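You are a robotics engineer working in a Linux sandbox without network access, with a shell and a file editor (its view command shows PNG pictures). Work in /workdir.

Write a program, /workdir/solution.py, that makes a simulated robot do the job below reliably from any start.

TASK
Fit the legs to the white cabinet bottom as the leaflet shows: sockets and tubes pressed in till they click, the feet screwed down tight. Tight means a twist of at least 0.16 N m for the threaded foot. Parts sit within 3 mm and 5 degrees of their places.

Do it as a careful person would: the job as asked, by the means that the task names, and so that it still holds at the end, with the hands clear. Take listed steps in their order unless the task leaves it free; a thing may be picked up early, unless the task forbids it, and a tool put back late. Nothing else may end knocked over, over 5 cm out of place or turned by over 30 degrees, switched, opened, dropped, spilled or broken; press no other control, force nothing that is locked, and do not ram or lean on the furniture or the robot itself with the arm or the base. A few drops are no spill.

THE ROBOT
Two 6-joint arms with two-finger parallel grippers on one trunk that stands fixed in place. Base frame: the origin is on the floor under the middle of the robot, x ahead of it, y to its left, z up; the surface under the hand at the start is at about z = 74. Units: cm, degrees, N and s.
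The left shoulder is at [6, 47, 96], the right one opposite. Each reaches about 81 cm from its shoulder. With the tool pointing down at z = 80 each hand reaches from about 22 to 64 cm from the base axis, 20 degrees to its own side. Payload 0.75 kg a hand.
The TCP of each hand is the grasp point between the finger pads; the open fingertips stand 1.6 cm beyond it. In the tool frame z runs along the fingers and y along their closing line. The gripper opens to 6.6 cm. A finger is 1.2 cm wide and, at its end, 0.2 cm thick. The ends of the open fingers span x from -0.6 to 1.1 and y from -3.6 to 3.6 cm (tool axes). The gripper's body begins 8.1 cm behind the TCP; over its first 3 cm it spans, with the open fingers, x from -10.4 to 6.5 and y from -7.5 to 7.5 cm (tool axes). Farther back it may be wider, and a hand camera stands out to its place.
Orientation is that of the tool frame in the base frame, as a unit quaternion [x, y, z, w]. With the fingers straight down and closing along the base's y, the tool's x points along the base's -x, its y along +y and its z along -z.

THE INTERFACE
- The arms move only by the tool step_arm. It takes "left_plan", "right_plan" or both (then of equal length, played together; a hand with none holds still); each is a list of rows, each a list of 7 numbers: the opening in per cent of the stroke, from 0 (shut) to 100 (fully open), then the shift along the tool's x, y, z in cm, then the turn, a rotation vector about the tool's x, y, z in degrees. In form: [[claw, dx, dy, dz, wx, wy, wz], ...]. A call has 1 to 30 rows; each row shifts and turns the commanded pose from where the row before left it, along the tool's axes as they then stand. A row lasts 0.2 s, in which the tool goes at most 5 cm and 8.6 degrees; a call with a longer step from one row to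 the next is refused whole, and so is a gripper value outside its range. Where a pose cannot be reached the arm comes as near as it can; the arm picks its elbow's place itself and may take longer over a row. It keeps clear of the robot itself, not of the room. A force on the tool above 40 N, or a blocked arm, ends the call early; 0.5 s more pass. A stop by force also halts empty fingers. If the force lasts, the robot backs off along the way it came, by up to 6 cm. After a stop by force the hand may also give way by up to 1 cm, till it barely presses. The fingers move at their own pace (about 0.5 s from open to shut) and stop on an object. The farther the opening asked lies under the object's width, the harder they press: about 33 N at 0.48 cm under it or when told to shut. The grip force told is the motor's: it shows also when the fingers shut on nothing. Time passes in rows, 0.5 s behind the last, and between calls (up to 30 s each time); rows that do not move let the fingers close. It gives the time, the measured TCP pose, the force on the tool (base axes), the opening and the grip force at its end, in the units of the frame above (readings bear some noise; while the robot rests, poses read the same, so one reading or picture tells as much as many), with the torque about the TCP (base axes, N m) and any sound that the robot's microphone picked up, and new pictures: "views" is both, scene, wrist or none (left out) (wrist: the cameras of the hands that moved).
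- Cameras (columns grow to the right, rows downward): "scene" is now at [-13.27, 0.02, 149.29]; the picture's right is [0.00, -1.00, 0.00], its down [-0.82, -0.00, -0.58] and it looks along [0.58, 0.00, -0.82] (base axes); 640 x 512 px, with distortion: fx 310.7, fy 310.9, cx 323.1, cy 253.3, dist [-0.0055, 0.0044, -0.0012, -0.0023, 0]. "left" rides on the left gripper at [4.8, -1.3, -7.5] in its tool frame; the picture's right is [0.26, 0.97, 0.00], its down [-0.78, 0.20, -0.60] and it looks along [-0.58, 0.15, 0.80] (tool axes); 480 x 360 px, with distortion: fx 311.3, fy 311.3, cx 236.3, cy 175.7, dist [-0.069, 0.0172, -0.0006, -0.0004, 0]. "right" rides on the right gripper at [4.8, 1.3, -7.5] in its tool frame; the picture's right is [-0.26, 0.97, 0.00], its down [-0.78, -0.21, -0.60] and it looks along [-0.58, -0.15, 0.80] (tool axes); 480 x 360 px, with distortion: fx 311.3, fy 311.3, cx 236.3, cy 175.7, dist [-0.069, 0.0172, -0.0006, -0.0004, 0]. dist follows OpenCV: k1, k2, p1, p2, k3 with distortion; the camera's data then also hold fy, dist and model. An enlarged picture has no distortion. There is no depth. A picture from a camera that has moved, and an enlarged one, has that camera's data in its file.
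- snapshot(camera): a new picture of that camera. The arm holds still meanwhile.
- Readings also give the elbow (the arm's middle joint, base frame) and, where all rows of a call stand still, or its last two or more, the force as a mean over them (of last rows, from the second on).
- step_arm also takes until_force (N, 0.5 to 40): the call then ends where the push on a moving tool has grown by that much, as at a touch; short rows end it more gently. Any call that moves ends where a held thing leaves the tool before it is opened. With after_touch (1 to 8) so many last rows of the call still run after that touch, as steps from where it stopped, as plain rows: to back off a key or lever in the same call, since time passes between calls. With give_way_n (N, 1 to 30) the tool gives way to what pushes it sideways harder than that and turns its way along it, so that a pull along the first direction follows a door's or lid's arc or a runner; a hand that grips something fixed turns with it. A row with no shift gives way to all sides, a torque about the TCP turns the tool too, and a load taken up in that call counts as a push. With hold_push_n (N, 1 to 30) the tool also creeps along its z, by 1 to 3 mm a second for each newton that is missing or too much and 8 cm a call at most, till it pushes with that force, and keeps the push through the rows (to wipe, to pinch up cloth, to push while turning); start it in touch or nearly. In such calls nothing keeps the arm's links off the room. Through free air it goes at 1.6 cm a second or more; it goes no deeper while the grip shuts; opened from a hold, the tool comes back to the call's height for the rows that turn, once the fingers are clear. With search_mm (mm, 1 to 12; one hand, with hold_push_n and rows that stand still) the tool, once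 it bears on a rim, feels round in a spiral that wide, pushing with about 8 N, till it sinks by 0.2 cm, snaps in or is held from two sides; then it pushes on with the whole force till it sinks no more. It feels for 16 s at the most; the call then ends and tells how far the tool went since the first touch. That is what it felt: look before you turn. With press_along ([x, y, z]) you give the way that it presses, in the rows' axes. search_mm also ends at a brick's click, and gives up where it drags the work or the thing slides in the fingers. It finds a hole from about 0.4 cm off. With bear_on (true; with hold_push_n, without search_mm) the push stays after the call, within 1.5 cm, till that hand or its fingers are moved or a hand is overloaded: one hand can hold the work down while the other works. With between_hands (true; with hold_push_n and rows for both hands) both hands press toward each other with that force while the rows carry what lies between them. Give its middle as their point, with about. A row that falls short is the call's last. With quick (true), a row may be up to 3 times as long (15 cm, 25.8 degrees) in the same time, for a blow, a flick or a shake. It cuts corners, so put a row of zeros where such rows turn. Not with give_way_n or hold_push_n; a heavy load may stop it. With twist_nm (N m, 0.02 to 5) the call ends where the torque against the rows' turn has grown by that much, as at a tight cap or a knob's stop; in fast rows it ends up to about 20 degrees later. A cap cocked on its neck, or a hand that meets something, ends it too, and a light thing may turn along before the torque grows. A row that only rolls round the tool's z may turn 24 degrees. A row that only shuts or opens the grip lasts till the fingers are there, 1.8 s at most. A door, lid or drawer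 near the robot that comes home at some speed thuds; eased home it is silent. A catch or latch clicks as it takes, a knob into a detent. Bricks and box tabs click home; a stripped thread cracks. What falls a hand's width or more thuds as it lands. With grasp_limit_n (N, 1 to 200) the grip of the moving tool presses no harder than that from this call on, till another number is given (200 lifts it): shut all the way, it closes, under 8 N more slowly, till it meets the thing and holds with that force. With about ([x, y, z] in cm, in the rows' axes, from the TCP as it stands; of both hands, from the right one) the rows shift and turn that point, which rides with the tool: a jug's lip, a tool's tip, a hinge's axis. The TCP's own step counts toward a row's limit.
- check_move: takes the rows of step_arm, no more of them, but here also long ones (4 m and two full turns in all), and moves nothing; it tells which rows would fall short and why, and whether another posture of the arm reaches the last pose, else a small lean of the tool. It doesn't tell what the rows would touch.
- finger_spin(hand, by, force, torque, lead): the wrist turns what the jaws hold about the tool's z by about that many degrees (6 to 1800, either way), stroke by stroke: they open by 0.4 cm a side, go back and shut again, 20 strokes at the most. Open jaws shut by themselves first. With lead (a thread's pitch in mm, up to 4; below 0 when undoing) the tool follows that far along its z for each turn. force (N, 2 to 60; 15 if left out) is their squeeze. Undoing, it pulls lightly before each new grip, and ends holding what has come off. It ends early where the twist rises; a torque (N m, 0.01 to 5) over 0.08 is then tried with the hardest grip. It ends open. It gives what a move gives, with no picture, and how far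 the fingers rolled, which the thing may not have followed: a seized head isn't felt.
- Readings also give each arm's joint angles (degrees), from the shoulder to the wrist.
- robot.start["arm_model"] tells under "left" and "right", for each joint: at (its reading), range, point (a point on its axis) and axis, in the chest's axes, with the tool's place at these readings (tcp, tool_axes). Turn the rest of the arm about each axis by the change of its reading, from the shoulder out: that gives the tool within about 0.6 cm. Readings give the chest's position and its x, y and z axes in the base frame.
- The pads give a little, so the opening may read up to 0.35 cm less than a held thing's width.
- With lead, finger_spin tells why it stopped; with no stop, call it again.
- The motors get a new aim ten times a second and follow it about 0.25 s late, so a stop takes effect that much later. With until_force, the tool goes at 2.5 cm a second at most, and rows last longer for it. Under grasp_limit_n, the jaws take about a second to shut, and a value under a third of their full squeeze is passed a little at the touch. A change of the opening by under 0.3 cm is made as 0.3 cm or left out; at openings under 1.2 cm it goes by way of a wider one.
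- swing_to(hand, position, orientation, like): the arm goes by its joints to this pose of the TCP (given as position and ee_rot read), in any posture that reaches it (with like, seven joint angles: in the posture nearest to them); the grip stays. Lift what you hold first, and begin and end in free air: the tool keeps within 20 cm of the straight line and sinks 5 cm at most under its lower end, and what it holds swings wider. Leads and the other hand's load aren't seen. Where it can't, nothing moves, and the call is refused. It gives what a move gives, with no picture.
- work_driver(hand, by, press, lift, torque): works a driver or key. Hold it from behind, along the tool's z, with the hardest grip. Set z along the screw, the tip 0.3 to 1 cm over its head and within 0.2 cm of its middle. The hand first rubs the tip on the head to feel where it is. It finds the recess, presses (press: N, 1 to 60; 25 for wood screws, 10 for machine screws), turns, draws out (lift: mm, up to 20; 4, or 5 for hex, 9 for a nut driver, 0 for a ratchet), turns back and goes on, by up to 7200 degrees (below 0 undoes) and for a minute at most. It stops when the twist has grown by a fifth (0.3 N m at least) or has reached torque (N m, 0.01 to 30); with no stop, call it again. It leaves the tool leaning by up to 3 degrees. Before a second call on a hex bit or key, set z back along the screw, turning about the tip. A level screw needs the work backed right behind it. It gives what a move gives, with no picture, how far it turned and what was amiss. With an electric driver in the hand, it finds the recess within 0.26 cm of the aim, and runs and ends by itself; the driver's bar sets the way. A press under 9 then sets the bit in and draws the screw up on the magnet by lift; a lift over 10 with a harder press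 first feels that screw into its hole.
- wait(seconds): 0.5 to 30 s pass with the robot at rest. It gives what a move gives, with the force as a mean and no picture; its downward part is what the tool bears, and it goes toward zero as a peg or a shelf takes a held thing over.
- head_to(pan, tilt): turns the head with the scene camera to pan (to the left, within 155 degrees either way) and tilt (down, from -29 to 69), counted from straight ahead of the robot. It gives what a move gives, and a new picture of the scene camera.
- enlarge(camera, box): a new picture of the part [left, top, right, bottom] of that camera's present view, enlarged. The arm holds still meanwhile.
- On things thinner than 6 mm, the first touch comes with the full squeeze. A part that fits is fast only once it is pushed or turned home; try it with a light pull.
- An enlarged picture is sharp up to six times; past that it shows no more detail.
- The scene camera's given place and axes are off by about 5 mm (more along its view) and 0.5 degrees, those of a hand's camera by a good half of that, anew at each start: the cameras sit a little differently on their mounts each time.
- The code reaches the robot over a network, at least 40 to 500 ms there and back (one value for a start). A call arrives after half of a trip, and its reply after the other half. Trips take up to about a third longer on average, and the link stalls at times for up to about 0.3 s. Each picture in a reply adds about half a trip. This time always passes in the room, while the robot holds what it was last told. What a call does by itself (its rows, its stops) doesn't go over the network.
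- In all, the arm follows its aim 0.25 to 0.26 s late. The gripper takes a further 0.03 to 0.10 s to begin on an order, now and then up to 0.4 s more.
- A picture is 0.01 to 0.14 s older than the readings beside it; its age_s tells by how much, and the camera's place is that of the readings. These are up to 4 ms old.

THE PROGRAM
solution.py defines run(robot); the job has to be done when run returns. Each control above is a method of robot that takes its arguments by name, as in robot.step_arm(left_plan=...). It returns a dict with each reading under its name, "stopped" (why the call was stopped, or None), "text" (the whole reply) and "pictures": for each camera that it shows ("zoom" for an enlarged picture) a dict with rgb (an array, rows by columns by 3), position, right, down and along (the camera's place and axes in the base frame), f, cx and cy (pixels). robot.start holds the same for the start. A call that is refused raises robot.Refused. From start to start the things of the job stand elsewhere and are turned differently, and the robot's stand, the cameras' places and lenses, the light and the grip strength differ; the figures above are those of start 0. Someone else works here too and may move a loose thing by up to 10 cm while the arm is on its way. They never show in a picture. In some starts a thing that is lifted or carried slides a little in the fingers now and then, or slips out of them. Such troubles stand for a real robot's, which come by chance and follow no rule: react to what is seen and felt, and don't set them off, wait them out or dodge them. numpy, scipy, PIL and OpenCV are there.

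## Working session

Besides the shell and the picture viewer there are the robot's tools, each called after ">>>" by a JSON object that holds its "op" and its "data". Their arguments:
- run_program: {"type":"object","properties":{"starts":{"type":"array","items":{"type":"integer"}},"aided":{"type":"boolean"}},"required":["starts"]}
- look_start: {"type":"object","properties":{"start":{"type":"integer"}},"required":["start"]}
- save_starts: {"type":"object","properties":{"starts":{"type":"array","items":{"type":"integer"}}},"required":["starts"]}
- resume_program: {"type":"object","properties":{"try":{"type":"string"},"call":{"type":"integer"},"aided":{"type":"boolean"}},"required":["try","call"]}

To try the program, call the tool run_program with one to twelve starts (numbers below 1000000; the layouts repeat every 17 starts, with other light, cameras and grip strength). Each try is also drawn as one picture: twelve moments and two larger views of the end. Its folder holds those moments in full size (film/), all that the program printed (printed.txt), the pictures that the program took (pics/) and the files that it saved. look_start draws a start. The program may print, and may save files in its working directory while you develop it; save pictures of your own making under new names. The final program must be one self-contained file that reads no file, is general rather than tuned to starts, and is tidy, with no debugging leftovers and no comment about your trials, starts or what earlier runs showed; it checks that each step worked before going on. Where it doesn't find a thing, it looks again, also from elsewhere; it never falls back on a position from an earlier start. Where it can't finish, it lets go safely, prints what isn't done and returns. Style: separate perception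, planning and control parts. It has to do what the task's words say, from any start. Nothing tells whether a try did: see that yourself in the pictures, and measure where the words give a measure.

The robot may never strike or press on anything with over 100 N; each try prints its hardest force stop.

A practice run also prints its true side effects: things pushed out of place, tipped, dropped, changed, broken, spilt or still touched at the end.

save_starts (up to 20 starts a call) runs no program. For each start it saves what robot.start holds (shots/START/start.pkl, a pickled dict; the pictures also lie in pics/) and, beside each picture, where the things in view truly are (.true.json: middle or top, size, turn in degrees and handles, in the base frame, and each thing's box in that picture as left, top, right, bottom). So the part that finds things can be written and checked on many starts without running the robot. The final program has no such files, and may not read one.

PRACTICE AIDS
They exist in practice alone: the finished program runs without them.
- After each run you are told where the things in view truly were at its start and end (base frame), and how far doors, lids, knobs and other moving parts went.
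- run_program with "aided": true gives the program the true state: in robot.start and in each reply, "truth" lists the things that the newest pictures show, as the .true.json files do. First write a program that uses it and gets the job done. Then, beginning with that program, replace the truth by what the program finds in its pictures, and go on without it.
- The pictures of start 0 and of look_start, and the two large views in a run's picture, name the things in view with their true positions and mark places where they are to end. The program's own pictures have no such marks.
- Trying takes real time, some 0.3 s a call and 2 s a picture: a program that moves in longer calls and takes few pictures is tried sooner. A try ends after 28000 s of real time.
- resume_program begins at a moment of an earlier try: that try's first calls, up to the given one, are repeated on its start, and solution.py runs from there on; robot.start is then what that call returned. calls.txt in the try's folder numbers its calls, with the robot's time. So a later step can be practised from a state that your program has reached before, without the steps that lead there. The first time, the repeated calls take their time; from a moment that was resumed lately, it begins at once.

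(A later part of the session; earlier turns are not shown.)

```bash
cd /workdir; grep -B9 -A8 "slipped" runs/028_start27/dev.txt | cut -c1-150; echo; grep -B9 -A8 "slipped" runs/028_start24/dev.txt | cut -c1-150; echo; grep -B18 -A3 "place was not" runs/028_start24/dev.txt | cut -c1-150; echo; grep -B6 -A12 "not where" runs/028_start29/dev.txt | cut -c1-150; grep -E "goal|slide" -A1 runs/028_start2[49]/dev.txt | grep -E "goal|panel"| cut -c15-150
```

```text
 201    369 ## socket 4 is fast
 205    374    panel 0.82 moved [-0.03 -0.    0.05  0.07 -0.11  0.03]
 205    374    height 0.75 miss [ 0.   -0.    0.01] tilt 0.3 upright True
 210    380    slab 1.88 moved [-0.03 -0.03 -0.   -0.06  0.09  0.06]
 210    380 tube at [ 44.71 -12.48  75.9 ] tilt 93 to (9.0, -7.8) by right cost 22.8
 213    392    part 0.54 at [ 44.81 -12.48  75.79] tilt 92 off [ 0.09 -0.   -0.11]
 213    392    pick cost 22.8 lean 2 roll [ 0. -0.  0.] opening 5.2
 215    397    at grasp [-0.07  0.04  0.01  0.03  0.21  0.16] F [1.5 0.8 3.2]
 217    400    ! None stopped in row 4 (right hand): the held thing left the tool; the commanded pose is now the measured one
 218    401 ## the tube slipped out of the right hand
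 225    409    slab 1.88 moved [ 0. -0.  0.  0.  0. -0.]
 225    409 tube at [ 45.09 -11.13  75.89] tilt 93 to (9.0, -7.8) by right cost 24.2
 228    421    part 0.52 at [ 45.2  -11.13  75.86] tilt 94 off [ 0.11 -0.01 -0.03]
 228    421    pick cost 24.3 lean 4 roll [ 0. -0.  0.] opening 5.2
 230    426    at grasp [-0.08 -0.04 -0.08  0.24  0.1   0.24] F [ 0.  -0.5  3.4]
 233    429    held 0.68 gap 3.25 moved [-0.04  0.06  0.06 -0.   -2.18  0.77]
 233    429    place [58.   -6.   75.99] cost 20.4
 237    439    held 0.72 gap 3.25 moved [ 0.    0.02 -0.03 -0.    0.14  0.19]

 419    822 tube at [ 49.39 -28.39  75.89] tilt 93 to (9.0, 7.8) by right cost 21.1
 422    843    part 0.68 at [ 49.52 -28.47  75.84] tilt 92 off [ 0.12 -0.08 -0.05]
 422    843    pick cost 21.6 lean 35 roll [-0.31  1.72  0.  ] opening 4.2
 427    851    straddle [ 0.11 -0.04  0.16  0.12 -0.06  0.  ]
 428    854    rolled [-0.36  2.03  0.06  0.14 -0.16 -0.26] wanted [-0.31  1.72  0.  ]
 433    861    part 0.69 at [ 49.17 -26.6   75.82] tilt 92 off [-0.04  0.15 -0.01]
 433    861    pick cost 18.9 lean 35 roll [-0.  0.  0.] opening 4.2
 435    865    at grasp [ 0.11  0.1   0.25  0.67 -0.02 -0.21] F [-6.6 -2.9  4.7]
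 437    868    ! None stopped in row 4 (right hand): the held thing left the tool; the commanded pose is now the measured one
 438    870 ## the tube slipped out of the right hand
 445    877    slab 1.81 moved [-0.  0.  0.  0.  0.  0.]
 445    877 tube at [ 47.22 -25.99  75.93] tilt 93 to (9.0, 7.8) by right cost 17.5
 448    898    part 0.71 at [ 47.32 -26.02  75.88] tilt 92 off [ 0.1  -0.03 -0.06]
 448    898    pick cost 17.6 lean 35 roll [-0.  0.  0.] opening 4.2
 451    903    at grasp [ 0.16  0.06  0.03  0.73 -0.31 -0.28] F [ 1.7 -0.6  5.1]
 454    907    held 0.68 gap 3.28 moved [ 0.17 -0.04 -0.    0.02  0.78  0.07]
 454    907    place [36.   0.  75.8] cost 9.5
 458    917    held 0.67 gap 3.28 moved [-0.01 -0.    0.    0.01  0.    0.04]

  92    220    panel 0.80 moved [-0.06  0.09  0.   -0.06 -0.08 -7.01]
  92    220    goal [-0.48  1.   -0.05  0.08  0.05  8.22]
  93    222    slide [ 0.05 -0.19  0.02 -0.11 -0.06 -1.38] F [-3.9 -5.1 -2.2]
  95    224    panel 0.78 moved [ 0.    0.01 -0.01 -0.02  0.07 -1.99]
  99    229    panel 0.76 moved [-0.02  0.01 -0.03  0.06  0.01  0.13]
  99    229    height 0.69 miss [-0. -0. -0.] tilt 0.2 upright True
 104    236    slab 1.83 moved [ 0.03 -0.05  0.03  0.12 -0.04  0.  ]
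 104    236 socket at [45.02 16.17 77.45] tilt 0 to (9.0, -7.8) by left cost 2.9
 107    255    part 0.73 at [45.03 16.18 77.44] tilt 0 off [ 0.01  0.01 -0.01]
 107    255    pick cost 2.9 lean 10 roll [0. 0. 0.] opening 6.0
 109    260    at grasp [ 0.02 -0.11  0.07 -0.19 -0.21 -0.17] F [-6.6  5.2  3.2]
 112    264    held 0.78 gap 3.96 moved [-0.12  0.02 -0.01 -0.12 -0.38 -0.1 ]
 116    270    held 0.77 gap 3.96 moved [-0.    0.    0.   -0.01 -0.02  0.01]
 120    274    slab 1.83 moved [-0. -0.  0.  0.  0. -0.]
 122    281    held 0.77 gap 3.96 moved [-0.    0.    0.   -0.04  0.02  0.01]
 126    286    slab 1.83 moved [-0.   -0.    0.    0.    0.    0.01]
 128    293    held 0.77 gap 3.96 moved [-0.   -0.   -0.    0.04 -0.02  0.  ]
 132    298    slab 1.83 moved [ 0.  0.  0.  0.  0. -0.]
 132    298 ## the socket's place was not found
 134    305    held 0.75 gap 3.96 moved [-0.    0.    0.    0.    0.04 -0.02]
 136    307    put [ 0.08 -0.05 -0.02 -0.24 -0.02  0.1 ] F [-8.  11.8  5.3]
 144    319    slab 1.76 moved [-0.  0.  0.  0.  0. -0.]

 658   1304    tighten gone 0.76 torque [0.47 0.2  0.14] F [ 9.7 10.7  1. ] moved [ 0.07 -0.2  -0.1 ]
 659   1305    tighten gone 1.21 torque [0.45 0.12 0.2 ] F [ 4.9  7.5 -0.4] moved [ 0.04 -0.21 -0.02]
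 660   1307    tighten gone 1.67 torque [0.15 0.4  0.3 ] F [16.5 17.4  3.8] moved [ 0.05 -0.14  0.01]
 661   1308    tighten gone 1.82 torque [0.47 0.19 0.19] F [ 5.3  5.9 -0.5] moved [ 0.02 -0.19 -0.02]
 662   1309    stroke 0 total 1220
 666   1314    panel 0.41 moved [-0.06 -0.09  0.36  0.19  0.37 -6.54]
 666   1314 ## the panel is not where it was seen
 672   1322    slab 1.82 moved [ -2.42   1.63   0.06  -0.05   0.17 -15.63]
 677   1350    panel 0.80 moved [-0.03 -0.01 -0.03  0.04 -0.1  -0.03]
 677   1350    height 0.72 miss [ 0.01 -0.05 -0.04] tilt 0.6 upright True
 679   1353    at grasp [ 0.12 -0.01  0.05  0.13 -0.12 -0.09] F [0.6 1.8 4.2]
 680   1354    goal [ 3.03  4.52  0.01 -0.05  0.09  8.03]
 681   1356    slide [-0.02 -0.24 -0.03 -0.41  0.6  -0.89] F [-10.3  -9.7   1.5]
 683   1358    panel 0.74 moved [ 0.08 -0.02 -0.01 -0.16  0.01 -0.85]
 684   1360    slide [ 0.04 -0.29  0.02 -0.46  0.49 -1.38] F [ -9.  -12.5   3. ]
 686   1362    panel 0.73 moved [ 0.06  0.02  0.03  0.01 -0.01 -0.48]
 686   1362    goal [-0.33  0.57  0.    0.09  0.11  1.84]
 687   1363    slide [ 0.09 -0.24  0.02 -0.36  0.34 -1.58] F [ -6.9 -10.7   3. ]
 689   1365    panel 0.72 moved [ 0.05  0.03  0.02  0.   -0.05 -0.11]
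24/dev.txt:  83    209    goal [-9.  -1.5  0.  -0.   0.   8. ]
24/dev.txt-  86    212    panel 0.78 moved [-0.05  0.03  0.02  0.04  0.05 -2.14]
24/dev.txt-  89    216    panel 0.78 moved [-0.02 -0.    0.03 -0.07 -0.03 -4.69]
24/dev.txt-  92    220    panel 0.80 moved [-0.06  0.09  0.   -0.06 -0.08 -7.01]
24/dev.txt:  92    220    goal [-0.48  1.   -0.05  0.08  0.05  8.22]
24/dev.txt-  95    224    panel 0.78 moved [ 0.    0.01 -0.01 -0.02  0.07 -1.99]
24/dev.txt: 346    691    goal [-1.99  6.06  0.02  0.01 -0.04  0.18]
24/dev.txt- 349    695    panel 0.75 moved [ 0.07 -0.07  0.02  0.06  0.04 -1.5 ]
24/dev.txt- 352    699    panel 0.76 moved [ 0.06 -0.13 -0.02 -0.05 -0.06 -2.35]
24/dev.txt: 352    699    goal [-1.06  1.24  0.01 -0.01 -0.02  4.66]
24/dev.txt- 355    702    panel 0.75 moved [ 0.01 -0.01  0.03  0.09 -0.01 -0.61]
24/dev.txt: 843   1773    goal [ 7.86 -3.61 -0.   -0.13  0.02 -1.66]
24/dev.txt- 846   1776    panel 0.68 moved [-0.02 -0.04  0.03  0.13  0.02  0.21]
24/dev.txt- 849   1780    panel 0.71 moved [-0.01  0.13 -0.01 -0.03  0.03  4.38]
24/dev.txt- 852   1784    panel 0.71 moved [0.   0.08 0.02 0.02 0.04 3.55]
24/dev.txt: 852   1784    goal [ 1.53 -1.25 -0.06 -0.26 -0.07 -6.05]
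24/dev.txt- 855   1788    panel 0.73 moved [-0.01  0.03 -0.02 -0.02  0.05  2.06]
29/dev.txt:  80    202    goal [-9.  0.  0.  0.  0.  0.]
29/dev.txt-  83    206    panel 0.77 moved [-0.    0.02 -0.02 -0.08  0.05  0.68]
29/dev.txt-  86    210    panel 0.79 moved [ 0.07 -0.05  0.02  0.06  0.02  2.46]
29/dev.txt-  89    215    panel 0.80 moved [ 0.06 -0.04 -0.   -0.02  0.02  3.78]
29/dev.txt:  89    215    goal [-1.49 -1.12  0.01  0.04 -0.09 -5.47]
29/dev.txt-  92    219    panel 0.81 moved [ 0.01 -0.01  0.   -0.    0.04  2.85]
29/dev.txt: 268    538    goal [-0.02 -1.47  0.01 -0.02  0.11  0.08]
29/dev.txt- 271    541    panel 0.77 moved [ 0.06  0.05  0.01 -0.09  0.12  0.01]
29/dev.txt: 271    541    goal [ 0.03 -0.8  -0.01  0.07 -0.01  0.62]
29/dev.txt: 285    571    goal [ 0.01 -1.48  0.01 -0.02  0.07  0.06]
29/dev.txt- 288    574    panel 0.76 moved [-0.04 -0.01  0.02 -0.13  0.16 -0.3 ]
29/dev.txt: 288    574    goal [ 0.09 -0.63 -0.02  0.11 -0.09  0.91]
29/dev.txt: 680   1354    goal [ 3.03  4.52  0.01 -0.05  0.09  8.03]
29/dev.txt- 683   1358    panel 0.74 moved [ 0.08 -0.02 -0.01 -0.16  0.01 -0.85]
29/dev.txt- 686   1362    panel 0.73 moved [ 0.06  0.02  0.03  0.01 -0.01 -0.48]
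29/dev.txt: 686   1362    goal [-0.33  0.57  0.    0.09  0.11  1.84]
29/dev.txt- 689   1365    panel 0.72 moved [ 0.05  0.03  0.02  0.   -0.05 -0.11]
29/dev.txt: 911   1906    goal [ 7.66 -4.98  0.01 -0.03  0.05  7.62]
29/dev.txt- 914   1910    panel 0.73 moved [ 0.06  0.01  0.11 -0.16 -0.02  0.44]
29/dev.txt- 917   1914    panel 0.73 moved [ 0.01 -0.02 -0.1   0.06 -0.08  1.79]
29/dev.txt- 920   1918    panel 0.73 moved [ 0.02 -0.02  0.01  0.17 -0.    1.42]
29/dev.txt: 920   1918    goal [ 1.08 -0.99 -0.05 -0.12  0.16 -3.37]
29/dev.txt- 923   1922    panel 0.72 moved [ 0.01 -0.02  0.01 -0.08 -0.08  0.33]
```

```bash
cd /workdir && ls && wc -l src/*.py && cat src/70_job.py
```

```text
V.pkl
an1.py
an10.py
an11.py
an2.py
an3.py
an4.py
an5.py
an6.py
an7.py
an8.py
an9.py
body_hf.pkl
build.py
cal1.pkl
cal1.py
cal2.py
cals.pkl
dev.py
devhead.py
devlog.py
dims.py
dims2.py
e1.py
e2.py
e3.py
e4.py
ed.py
exp
exphead.py
fm.py
fr1.py
jumps.py
kick.py
kin.py
lay.py
lay2.py
mk.py
mont.py
o1.txt
o2.txt
old
ov.py
pics
runs
scan.py
shots
show.py
solution.py
src
st1.py
st2.py
start0
t.py
t2.py
t2x.py
t3.py
t4.py
tr.py
tt.py
v
w.py
x1.py
x2.py
   164 src/00_base.py
   118 src/10_shape.py
   225 src/15_things.py
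    51 src/17_hand.py
   187 src/20_fit.py
    43 src/30_calib.py
   172 src/35_scene.py
   119 src/36_parts.py
   135 src/38_wrist.py
   158 src/39_eyes.py
   436 src/40_plan.py
   151 src/50_arm.py
   371 src/60_moves.py
   260 src/70_job.py
  2590 total
# ======================================================================================
# Control: the job
# ======================================================================================


class Job:
    """Decides what is to be done next, and keeps count of what is done."""

    def __init__(self, robot):
        self.robot = robot
        self.arms = [Arm(robot, name) for name in ("left", "right")]
        self.eyes = Eyes(robot)
        self.world = self.planner = self.fitter = None

    def attempt(self, step, *arguments):
        """Whether the step went through without a setback."""
        try:
            step(*arguments)
        except (Setback, self.robot.Refused) as why:
            print(why)
            setback()  #DEV
            return False
        return True

    # ---- getting ready

    def prepare(self):
        """Finds the things and calibrates the arms; False if that does not work."""
        for arm in self.arms:
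            arm.follow([PARKED], pace=1.3)
            arm.anchor()
        self.world = self.eyes.first_look()
        if self.world is None:
            return False
        self.planner = Planner(self.world, self.arms)
        self.fitter = Fitter(self.eyes, self.planner)
        return all(any(self.attempt(self.calibrate, arm) for _ in range(4)) for arm in self.arms)

    def calibrate(self, arm):
        before = self.world.slabs
        arm.cal.forget()
        for q in self.planner.viewpoints(arm, 9):
            self.fitter.travel(arm, q)
            self.eyes.calibrate(arm)
        self.fitter.park(arm)
        self.eyes.survey()
        say(arm.name, "cal", arm.cal.x)  #DEV
        if any(length(a.middle - b.middle) > 0.3 for a, b in zip(before, self.world.slabs)):
            raise Setback(f"things were moved while the {arm.name} hand looked round")
        if len(arm.cal.views) < 6:
            raise Setback(f"the {arm.name} hand saw too little")

    # ---- bringing parts

    def stands_in(self, site, kind):
        """Whether a closer look shows such a part in this open site; it is then the pending one."""
        if self.fitter.look_into(site, kind):
            self.world.pending = site
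        return self.world.pending is not None

    def search(self, kind):
        """Looks for a part that the scene camera does not show: in the open sites, then all over the table."""
        world = self.world
        if any(self.stands_in(site, kind) or world.loose(kind) for site in world.open_sites(kind)):
            return
        self.eyes.doubted.clear()
        for arm in self.arms:
            self.clear_hands()
            for q in self.planner.patrol(arm):
                self.fitter.travel(arm, q, STROKE)
                self.eyes.scan(arm)
                if world.loose(kind):
                    self.clear_hands()
                    return self.bring(kind)
        raise Setback(f"no loose {kind.name} is seen")

    def next_site(self, kind):
        """The far sites come first, so that no leg stands in the way; but the very first is a near one."""
        world, sites = self.world, self.world.open_sites(kind)
        if kind is SOCKET and len(sites) == len(SITES):
            return min(sites, key=lambda site: self.planner.route(world.loose(kind), site).pick.cost
                       + self.planner.reach(world.panel.pose, site).min() / 5)
        if kind is FOOT and len(sites) > 1:
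            sites.remove(self.planner.last_foot()[0])
        return max(sites, key=lambda site: self.planner.reach(world.panel.pose, site).min())

    def urgent(self, kind):
        """The loose parts that would be harder to get at later."""
        world = self.world
        if kind is TUBE:
            return [p for p in world.loose(kind) if world.panel.distance(p.middle) < 6]
        if kind is FOOT and world.missing(kind) > 1 and world.loose(kind):
            last = self.planner.last_foot()[1]
            return [p for p in world.loose(kind) if p is not last]
        return []

    def next_route(self, kind, site):
        """What lies on the site comes first, then what was set down for a new grasp, then what is urgent."""
        world, planner = self.world, self.planner
        in_the_way = world.near(site, 5.5)[:1]
        if in_the_way:
            return planner.route(in_the_way, site if in_the_way[0].kind is kind else None)
        staged = [p for p in world.loose(kind) if world.staged and length(p.middle - world.staged.middle) < 2]
        for parts in (staged, self.urgent(kind)):
            if parts and (route := planner.route(parts, site)).pick.cost < 45:
                return route
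        return planner.route(world.loose(kind), site)

    def bring(self, kind):
        """Takes one part one step nearer to its place."""
        world, fitter = self.world, self.fitter
        site = self.next_site(kind)
        if any(p.kind is kind and p.tilt < 10 for p in world.near(site, 1.5)):
            if self.stands_in(site, kind) or not world.loose(kind):
                return
            self.clear_hands()
        route = self.next_route(kind, site)
        pick = route.pick
        say(f"{kind.name} at {pick.thing.middle} tilt {pick.thing.tilt:.0f} to {site} by {pick.arm.name} cost {pick.cost:.1f}")  #DEV
        if not np.isfinite(pick.cost):
            raise Setback(f"no {kind.name} can be brought to its place")
        arm = fitter.pick_up(route)
        place = self.planner.best_place(arm, arm.load.kind, arm.load.pose, route.targets)
        if place.target and place.target.site:
            place = fitter.sight_site(arm, place.target)
        if not np.isfinite(place.cost):
            raise Setback(f"the {kind.name} cannot be put in as it is held")
        say(f"   place {place.target.site or place.pose[:3, 3]} cost {place.cost:.1f}")  #DEV
        if place.target.site is None:
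            return fitter.put_down(arm, place)
        for hand in self.arms:
            hand.clicked = False
        fitter.insert(arm, place)
        world.pending, arm.load = site, None
        slanted = lean(arm.tool) > max(25, lean(self.planner.top_hold(kind, site).tool) + 10)
        if kind is FOOT or (slanted and not arm.clicked):
            fitter.let_go(arm, place.opening)
            self.fasten(kind)
        else:
            self.press_home(arm, place.opening)

    # ---- making them fast

    def note_fast(self):
        world = self.world
        kind = world.next_kind(world.pending)
        world.legs[world.pending].append(kind)
        world.pending = None
        print(f"{kind.name} {len(SITES) - world.missing(kind)} is fast")

    def press_home(self, arm, opening, seated=False):
        """Presses the pending part in. One that is seen to be seated and stands a full push needs no new click."""
        world, site = self.world, self.world.pending
        kind, tool = world.next_kind(site), arm.tool
        hardest = self.fitter.press(arm, site)
        if not (arm.clicked or (seated and hardest > 32)):
            self.planner.failed.append(tool)
            self.fitter.let_go(arm, opening)
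            raise Setback(f"the {kind.name} did not click")
        self.note_fast()
        if kind is SOCKET and world.missing(kind) == len(SITES) - 1:
            self.fitter.slide_panel(arm, site, self.planner.working_places())
        self.fitter.let_go(arm, opening)
        picture = arm.look(); self.eyes.panel(arm, picture, site), self.eyes.height(arm, picture, site, kind)  #DEV

    def fasten(self, kind):
        """Makes the pending part fast."""
        site = self.world.pending
        if kind is FOOT:
            self.fitter.screw(site)
            self.note_fast()
        else:
            pick = self.fitter.take_hold(site, kind)
            height = pick.thing.pose[2, 3] - self.world.seat(site, kind)[2, 3]
            self.press_home(pick.arm, pick.opening, seated=height < 0.1)

    def review(self):
        """After something was heard to come off: strikes out the parts that are no longer in their places."""
        self.world.pending = None
        for site, kinds in self.world.legs.items():
            while kinds and not self.fitter.look_into(site, kinds[-1]):
                print(f"a {kinds.pop().name} has come off")
        for arm in self.arms:
            arm.popped = False

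    def handles(self):
        """The parts by which the panel can be held, each with its site."""
        return [(kinds[-1], site) for site, kinds in self.world.legs.items()
                if kinds and FOOT not in kinds and site != self.world.pending]

    def shift_panel(self, find_places, *arguments):
        """Slides the panel to the best of the places that `find_places` tells, by the handle that gets it there."""
        planner, panel, places = self.planner, self.world.panel, find_places(*arguments)
        holds = sorted(((planner.top_hold(kind, site), site) for kind, site in self.handles()),
                       key=lambda hold: hold[0].cost)
        ways = ((goal, hold.thing.kind, site) for goal in places for hold, site in holds
                if np.isfinite(hold.cost) and planner.can_slide(hold.arm, hold.tool, goal))
        goal, kind, site = next(ways, (panel.pose, None, None))
        if panel.apart(goal) > NEAR_ENOUGH:
            pick = self.fitter.take_hold(site, kind)
            self.fitter.slide_panel(pick.arm, site, places)
            self.fitter.let_go(pick.arm, pick.opening)

    # ---- the whole

    def clear_hand(self, arm):
        """Sets down what the hand holds, and takes it away from the table."""
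        if arm.load:
            kind = arm.load.kind
            stages = self.planner.stages(kind, [], False) + self.planner.stages(kind, [], True)
            place = self.planner.best_place(arm, kind, arm.load.pose, stages)
            if place.target:
                self.fitter.put_down(arm, place)
        if arm.opening == 0 and arm.gap > 1:
            self.fitter.let_go(arm, min(arm.gap + 1.5, STROKE))
        self.fitter.park(arm)

    def clear_hands(self):
        for arm in self.arms:
            any(self.attempt(self.clear_hand, arm) for _ in range(3))

    def choices(self, stuck):
        """The steps that may come next, in order of preference: each with its arguments and how often to try it."""
        world, planner = self.world, self.planner
        if any(arm.popped for arm in self.arms):
            yield (self.review,), 2
        kind = next((kind for kind in KINDS if world.missing(kind)), None)
        last = kind is FOOT and world.missing(kind) == 1
        next_parts = [] if world.pending else self.urgent(kind) or world.loose(kind)
        if self.handles() and not last and (stuck or (next_parts and all(map(planner.cramped, next_parts)))):
            yield (self.shift_panel, planner.working_places, kind), 2
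        if self.handles() and length(world.panel.middle - (world.home if last else world.bench)[:3, 3]) > 3:
            yield (self.shift_panel, planner.home_places if last else planner.working_places), 3
        if world.pending:
            yield (self.fasten, world.next_kind(world.pending)), 8
        elif kind:
            yield ((self.bring, kind), 16) if world.loose(kind) else ((self.search, kind), 3)

    def work(self):
        """Takes step after step, with a new look at the table after each, till nothing is left to try."""
        counts, setbacks = defaultdict(Counter), 0
        while True:
            tried = counts[len(self.world.fitted())]
            step = next((step for step, most in self.choices(setbacks > 2) if tried[step] < most), None)
            if step is None:
                return
            tried[step] += 1
            setbacks = 0 if self.attempt(*step) else setbacks + 1
            self.clear_hands()
            self.eyes.survey()


def run(robot):
    job = Job(robot)
    if not job.prepare():
        print("not done: no part is fitted, since the cabinet bottom could not be made out")
        return
    job.work()
    missing = [f"{job.world.missing(kind)} x {kind.name}" for kind in KINDS if job.world.missing(kind)]
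    print("not done: " + ", ".join(missing) if missing else "all four legs are fitted")
```

```bash
cd /workdir && cat src/60_moves.py
```

```text
# ======================================================================================
# Control: the steps of the work
# ======================================================================================

PARKED = np.array([-25.0, -16.0, 110.0, 0.0, 86.0, 0.0])
DOWN = (0, 0, -0.5, 0, 0, 0)
NEAR_ENOUGH = 1.2       # to its goal, for the panel to be left as it lies
THREAD = 0.4            # cm a turn
DOWN_WITHIN = 0.2       # a foot that is seen so near to its seat may be at its thread's end
RUNNING = 0.16          # N m: the most that the wrist reads while a foot turns freely
TIGHT = RUNNING + 0.17

# Where a part is tried till it goes in, from its place as it is seen: how far, and which way.
TRIES = [(0, 0), (0, 0), (0.15, 0), (0.15, 120), (0.15, 240), (0, 0), (0.15, 60), (0.15, 180), (0.15, 300),
         (0.3, 30), (0.3, 150), (0.3, 270)]


def up(T, height):
    return shift(0, 0, height) @ T


class Fitter:
    """Picks parts up, puts them down, and makes them fast."""

    def __init__(self, eyes, planner):
        self.eyes, self.planner, self.world = eyes, planner, planner.world

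    # ---- getting about

    def check(self, arm, stopped):
        if arm.load and not arm.grips(arm.load.kind):
            kind, arm.load = arm.load.kind, None
            raise Setback(f"the {kind.name} slipped out of the {arm.name} hand")
        if stopped:
            raise Setback(f"the {arm.name} arm was stopped: {stopped}")

    def travel(self, arm, goal, opening=None):
        """Goes through free air to this posture."""
        if not np.isfinite(goal).all():
            raise Setback(f"a pose is out of the {arm.name} arm's reach")
        balls = hand_balls(STROKE)
        if arm.load:
            corners = arm.load.corners[::2]
            balls = np.vstack([hand_balls(arm.load.kind.width), np.c_[corners, np.zeros(len(corners))]])
        if arm.adrift:
            arm.line(up(arm.tool, 3), pace=0.4)
            arm.anchor()
        for k, leg in enumerate(self.planner.way(arm, goal, balls)):
            self.check(arm, arm.follow(leg, opening if k else None, pace=1.0 if arm.load else 1.2))
        if opening not in (None, arm.opening):
            arm.grip(opening)

    def move(self, arm, tool, pace=0.5):
        self.check(arm, arm.line(tool, pace=pace))

    def retreat(self, arm, tool, pace=0.5):
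        """Moves away from the work, and more slowly if the joints' friction sets off a stop."""
        self.check(arm, arm.line(tool, pace=pace) and arm.line(tool, pace=0.15))

    def park(self, arm):
        if arm.adrift or np.abs(arm.q - PARKED).max() > 4:
            self.travel(arm, PARKED)
            arm.anchor()

    def let_go(self, arm, opening):
        """Opens the hand, a little at first so that the part comes to rest, and draws it back."""
        arm.load = None
        arm.grip(min(arm.gap + 0.6, STROKE), grasp_limit_n=200)
        arm.grip(max(opening, arm.opening))
        self.retreat(arm, backed(arm.tool))

    # ---- picking up

    def roll(self, pick):
        """Rolls a lying tube aside between the fingertips."""
        arm, tool = pick.arm, self.planner.straddle(pick.arm, pick.thing)
        if tool is None:
            self.planner.failed.append(pick.tool)
            raise Setback("the tube cannot be reached")
        self.travel(arm, arm.cal.joints(up(tool, 3)), CAGE)
        self.move(arm, up(tool, 1))
        self.move(arm, tool, 0.2)
        say("   straddle", offset(tool, arm.tool))  #DEV
        self.move(arm, shift(pick.roll + 0.3 * unit(pick.roll)) @ tool, 0.1)
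        say("   rolled", offset(tool, arm.tool), "wanted", pick.roll)  #DEV
        self.retreat(arm, up(arm.tool, 3))
        rolled = pick.thing.moved(np.r_[pick.roll, 0, 0, 0])
        self.world.parts[self.world.parts.index(pick.thing)] = rolled
        return rolled

    def close_on(self, pick):
        """From just over a part: comes down round it and shuts the hand."""
        arm = pick.arm
        stopped = arm.line(backed(pick.tool, 3.5), opening=pick.opening, pace=0.6) or arm.line(pick.tool, pace=0.3)
        if not stopped and length(offset(pick.tool, arm.tool)[:3]) > 0.3:
            stopped = arm.line(shift(offset(arm.tool, pick.tool)[:3].clip(-0.3, 0.3)) @ pick.tool, pace=0.3)
        say("   at grasp", offset(pick.tool, arm.tool), "F", arm.force)  #DEV
        arrived = not stopped and (inverse(arm.tool) @ pick.tool)[2, 3] < 0.5
        if not arrived or arm.grip(0, grasp_limit_n=200) or not arm.grips(pick.thing.kind):
            self.planner.failed.append(pick.tool)
            arm.grip(pick.opening)
            self.retreat(arm, backed(arm.tool))
            raise Setback(f"the {arm.name} hand did not get hold of the {pick.thing.kind.name}")

    def lift(self, pick):
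        """Lifts the gripped part; but sets it back if it stood in a site and the panel comes along."""
        arm, start = pick.arm, pick.arm.tool
        arm.load = part(pick.thing.kind, inverse(pick.grasp))
        self.world.parts.remove(pick.thing)
        self.retreat(arm, up(start, LIFT))
        picture = arm.look()
        self.eyes.load(arm, picture)
        if not all(self.eyes.panel(arm, picture, site, lately=True) for site in self.world.sites_near(pick.thing, 2.5)):
            self.planner.failed.append(start)
            self.retreat(arm, start, 0.2)
            self.let_go(arm, pick.opening)
            raise Setback(f"the {pick.thing.kind.name} does not come free of the panel")

    def pick_up(self, route):
        pick, arm = route.pick, route.pick.arm
        onward, rolls = {arm: route.onward[arm]}, 0
        for _ in range(5):
            self.travel(arm, arm.cal.joints(backed(pick.tool)), pick.opening)
            seen = self.eyes.part(arm, pick.thing)
            if seen is None or seen.kind is not pick.thing.kind:
                raise Setback(f"the {pick.thing.kind.name} is not where it was seen")
            before, pick = pick, self.planner.best_pick([seen], onward, near=pick.tool)
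            say(f"   pick cost {pick.cost:.1f} lean {lean(pick.tool):.0f} roll {pick.roll} opening {pick.opening:.1f}")  #DEV
            if not np.isfinite(pick.cost):
                break
            if pick.roll.any() and rolls < 2:
                pick, rolls = replace(pick, thing=self.roll(pick), roll=np.zeros(3)), rolls + 1
            elif length(offset(before.tool, pick.tool)[:3]) < 2.5 and turning(before.tool, pick.tool) < 22:
                pick = replace(pick, roll=np.zeros(3))
                self.close_on(pick)
                self.lift(pick)
                return arm
        self.planner.failed.append(route.pick.tool)
        raise Setback(f"no grasp was found for the {pick.thing.kind.name}")

    # ---- putting down

    def put_down(self, arm, place):
        """Sets the part down for a new grasp."""
        kind = arm.load.kind
        self.travel(arm, arm.cal.joints(up(place.pose @ inverse(arm.load.pose), LIFT)))
        self.eyes.load(arm, arm.look())
        tool = aligned(place.pose, arm.carried) @ inverse(arm.load.pose)
        self.move(arm, up(tool, 1.2))
        self.move(arm, up(tool, -0.25), 0.2)
        say("   put", offset(tool, arm.tool), "F", arm.force)  #DEV
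        self.world.staged = part(kind, place.pose)
        self.world.parts.append(self.world.staged)
        self.let_go(arm, place.opening)

    # ---- putting in

    def sight_site(self, arm, target):
        """Brings the part near its site, so that the camera sees both; tells how it can be put in there."""
        kind, site = arm.load.kind, target.site

        def best_place():
            return self.planner.best_place(arm, kind, arm.load.pose, [self.planner.site_target(kind, site)])

        for _ in range(3):
            place = best_place()
            if not np.isfinite(place.cost):
                return place
            tool = place.pose @ inverse(arm.load.pose)
            self.travel(arm, arm.cal.joints(self.planner.beside(arm, up(tool, kind.entry + HOVER))))
            picture = arm.look()
            if self.eyes.load(arm, picture) and self.eyes.panel(arm, picture, site):
                return best_place()
            self.travel(arm, self.planner.aside(arm))
            self.eyes.survey(parts=False)
            if length(self.world.seat(site, kind)[:3, 3] - place.pose[:3, 3]) < 1.2:
                self.planner.failed.append(tool)
        raise Setback(f"the {kind.name}'s place was not found")

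    def close_in(self, arm, tool, height, bias):
        """Lets the load down in short steps till it hangs at this height over where it is with this tool pose;
        tells by how much the aim has to be off for that, or None if something is in the way."""
        def miss():
            return ((arm.tool - tool) @ arm.load.pose)[:3, 3]

        for _ in range(9):
            over = miss()[2] - height
            if over < 0.16:
                break
            if over > 0.8 and bias[2] < -0.4:
                return None
            wanted = height + over * (0.55 if length(miss()[:2]) < 0.1 or over > 0.6 else 0.75) - 0.05
            self.move(arm, shift(bias) @ up(tool, wanted), 0.15)
            bias = bias - 0.6 * (miss() - wanted * UP).clip(-0.25, 0.25)
            say("     down", miss(), "bias", bias)  #DEV
        return bias

    def insert(self, arm, place):
        """Feels the part into its place, where it then lies loose."""
        kind, site, bias = arm.load.kind, place.target.site, np.zeros(3)
        depth, tool = kind.entry - kind.play, place.pose @ inverse(arm.load.pose)

        def miss():
            return arm.carried.pose[:3, 3] - self.world.seat(site, kind)[:3, 3]

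        self.travel(arm, arm.cal.joints(up(tool, kind.entry + 1.5)))
        self.world.handled = site
        for distance, way in TRIES:
            arm.anchor()
            picture = arm.look()
            self.eyes.load(arm, picture)
            if not self.eyes.panel(arm, picture, site, lately=True):
                raise Setback("the panel is not where it was seen")
            tool = aligned(self.world.seat(site, kind), arm.carried) @ inverse(arm.load.pose)
            tool = shift(distance * turn("z", way)[:3, 0]) @ tool
            bias = self.close_in(arm, tool, kind.entry, bias * (1, 1, 0))
            if bias is None:
                self.world.pending = site
                self.retreat(arm, up(arm.tool, 2))
                break
            say("   near", miss())  #DEV
            self.move(arm, shift(bias) @ up(tool, kind.entry - min(0.65, depth + 0.25)), 0.12)
            say("   probe", miss(), "F", arm.force)  #DEV
            if miss()[2] < kind.entry - min(0.28, 0.6 * depth):
                if miss()[2] > kind.play + 0.15:
                    self.move(arm, up(arm.tool, kind.play - miss()[2] - 0.1), 0.2)
                say("   in", miss(), "F", arm.force)  #DEV
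                if self.eyes.panel(arm, arm.look(), site, lately=True) and length(miss()[:2]) < 0.6:
                    return
            self.retreat(arm, up(arm.tool, kind.entry + 1.1 - miss()[2]), 0.3)
        self.planner.failed.append(tool)
        raise Setback(f"the {kind.name} did not go in")

    def press(self, arm, site):
        """Presses the held part straight down, harder and harder, till it clicks; tells the greatest force."""
        point, rest, hardest = apply(self.world.panel.pose, (*site, 0)), arm.slack(DOWN), 0.0
        for push in (6, 12, 17, 21, 25, 28, 31, 34, 37, 41, 46, 52):
            stopped = arm.clicked or arm.send([rest + arm.lead(point, push)] * 2)
            hardest = max(hardest, arm.force[2])
            say(f"   press {push}", arm.tool[:3, 3] - point, "F", arm.force)  #DEV
            if stopped or arm.clicked:
                break
        arm.send([arm.slack((0,) * 6) + arm.lead(point, 3)] * 2)
        return hardest

    def gauge(self, arm, site, kind, lately=False):
        """How high over its seat the part stands that the hand sees in this site; None if none stands in it."""
        picture = arm.look()
        if not self.eyes.panel(arm, picture, site, lately):
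            raise Setback("the panel is not where it was seen")
        height = self.eyes.height(arm, picture, site, kind, lately)
        if height is None and kind not in self.world.legs[site]:
            self.eyes.stray(arm, site, kind)
        return height

    def inspect(self, arm, goal, opening, site, kind):
        """Brings one hand over a site, and gauges the part there."""
        for other in self.planner.arms:
            if other is not arm:
                self.park(other)
        self.travel(arm, arm.cal.joints(goal), opening)
        arm.anchor()
        return self.gauge(arm, site, kind)

    def look_into(self, site, kind):
        """The most upright grasp of the part that stands in this site, with the hand over it; None if none does."""
        pick = self.planner.top_hold(kind, site)
        if not np.isfinite(pick.cost):
            raise Setback(f"the {kind.name}'s place cannot be reached")
        height = self.inspect(pick.arm, backed(pick.tool), pick.opening, site, kind)
        if height is None:
            return None
        return replace(pick, thing=part(kind, up(self.world.seat(site, kind), np.clip(height, 0, kind.entry))))

    def take_hold(self, site, kind):
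        pick = self.look_into(site, kind)
        if pick is None:
            raise Setback(f"the {kind.name} is not in its place")
        self.close_on(pick)
        self.world.handled = site
        return pick

    def drag(self, arm, site, goal):
        """Slides the held panel a short way, and looks how it has followed; False if it cannot go on."""
        world = self.world
        grip = inverse(world.panel.pose) @ arm.tool
        stopped = arm.line(goal @ grip, pace=0.35)
        say("   slide", offset(goal @ grip, arm.tool), "F", arm.force)  #DEV
        arm.send([arm.slack((0,) * 6)] * 2)
        world.panel = world.panel.toward(arm.tool @ inverse(grip), 1)
        return self.eyes.panel(arm, arm.look(), site) and not stopped and arm.grips(world.legs[site][-1])

    def slide_panel(self, arm, site, places):
        """Slides the panel, which the hand holds by a leg, to the first of these poses that it can.
        The leg turns a little in the grip, so it goes in short passes."""
        world = self.world
        world.handled = site
        for _ in range(2):
            start = world.panel
            goal = next((T for T in places if self.planner.can_slide(arm, arm.tool, T)), start.pose)
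            far = start.apart(goal)
            say("   goal", offset(world.panel.pose, goal))  #DEV
            shares = np.linspace(0, 1, int(far / 4) + 2)[1:]
            if far < NEAR_ENOUGH or not all(self.drag(arm, site, start.toward(goal, share).pose) for share in shares):
                break
        world.bench = world.panel.pose

    # ---- screwing

    def tighten(self, arm, axis):
        """Leans into the thread with a firm grip; True once the foot stands against a twist that makes it tight."""
        arm.send([arm.aim] * 3, 0, grasp_limit_n=200)
        held, felt = False, [0.0]
        for twist in (0.25, 0.35, 0.45, 0.45) * arm.grips(FOOT):
            before = arm.tool
            arm.send([arm.slack((0, 0, -0.05, 0, 0, -2)) + arm.lead(axis, 6, twist)] * 3)
            gone = -offset(before, arm.tool)[5]
            say(f"   tighten gone {gone:.2f} torque {arm.torque} F {arm.force} moved {offset(before, arm.tool)[:3]}")  #DEV
            felt.append(arm.torque[2])
            held = felt[-1] > TIGHT and (gone < 0.8 or felt[-2] > TIGHT)
            if held or arm.adrift or (len(felt) > 2 and max(felt) < RUNNING):
                break
        if not arm.adrift:
            arm.send([arm.slack((0,) * 6)] * 2)
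        return held

    def stroke(self, arm, tools, heights):
        """Turns the foot through these tool poses with a grip that slips before anything is forced;
        tells through how many it went, and whether it came to the thread's end."""
        path = arm.cal.joints(tools)
        arm.send([arm.aim] * 6, 0, grasp_limit_n=9)
        if not arm.grips(FOOT):
            return 0, False
        for k in range(0, len(path) - 1, 20):
            low = heights[k:k + 21].min() < DOWN_WITHIN
            stopped = arm.follow(path[k + 1:k + 21], **({"twist_nm": 0.2} if low else {}))
            say(f"   turn {k} miss {offset(tools[min(k + 20, len(path) - 1)], arm.tool)} torque {arm.torque} F {arm.force}")  #DEV
            if stopped or (low and arm.torque[2] > 0.2):
                return k + np.argmin(turning(arm.tool, tools[k:k + 21])), True
        return len(path) - 1, heights[0] < DOWN_WITHIN

    def screw(self, site):
        """Screws down the foot that lies in the tube at this site, and sees after each stroke how far it has come."""
        arm, sweep = self.planner.strokes(self.world.seat(site, FOOT))
        if arm is None:
            raise Setback("the foot cannot be reached")
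        over = [backed(up(self.world.seat(site, FOOT), FOOT.play) @ sweep[0], d) for d in (3, 2, 1, 0)]
        goal = next((tool for tool in over if np.isfinite(strain(arm, tool))), over[-1])
        height = self.inspect(arm, goal, STROKE, site, FOOT)
        self.world.handled = site
        turned, ended = 0, False
        while height is not None and turned < 2200:
            seat = self.world.seat(site, FOOT)
            heights = (min(height, FOOT.play) - THREAD * SWEEP_STEP * np.arange(len(sweep)) / 360).clip(min=0)
            tools = np.array([up(seat, z) for z in heights]) @ sweep
            self.move(arm, tools[0], 0.3)
            if not (ended and height < DOWN_WITHIN):
                gone, ended = self.stroke(arm, tools, heights)
            elif self.tighten(arm, seat[:3, 3]):
                return self.let_go(arm, STROKE)
            else:
                gone, ended = 0, False
            turned += max(gone * SWEEP_STEP, 40)
            say(f"   stroke {gone * SWEEP_STEP} total {turned}")  #DEV
            arm.grip(STROKE, grasp_limit_n=200)
            back = up(seat, heights[0] + 0.8) @ sweep[gone::-1]
            self.check(arm, arm.follow(arm.cal.joints(back), pace=1.3))
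            arm.anchor()
            height = self.gauge(arm, site, FOOT, lately=True)
        self.retreat(arm, backed(arm.tool))
        raise Setback("the foot is not in its place" if height is None else "the foot does not get tight")
```

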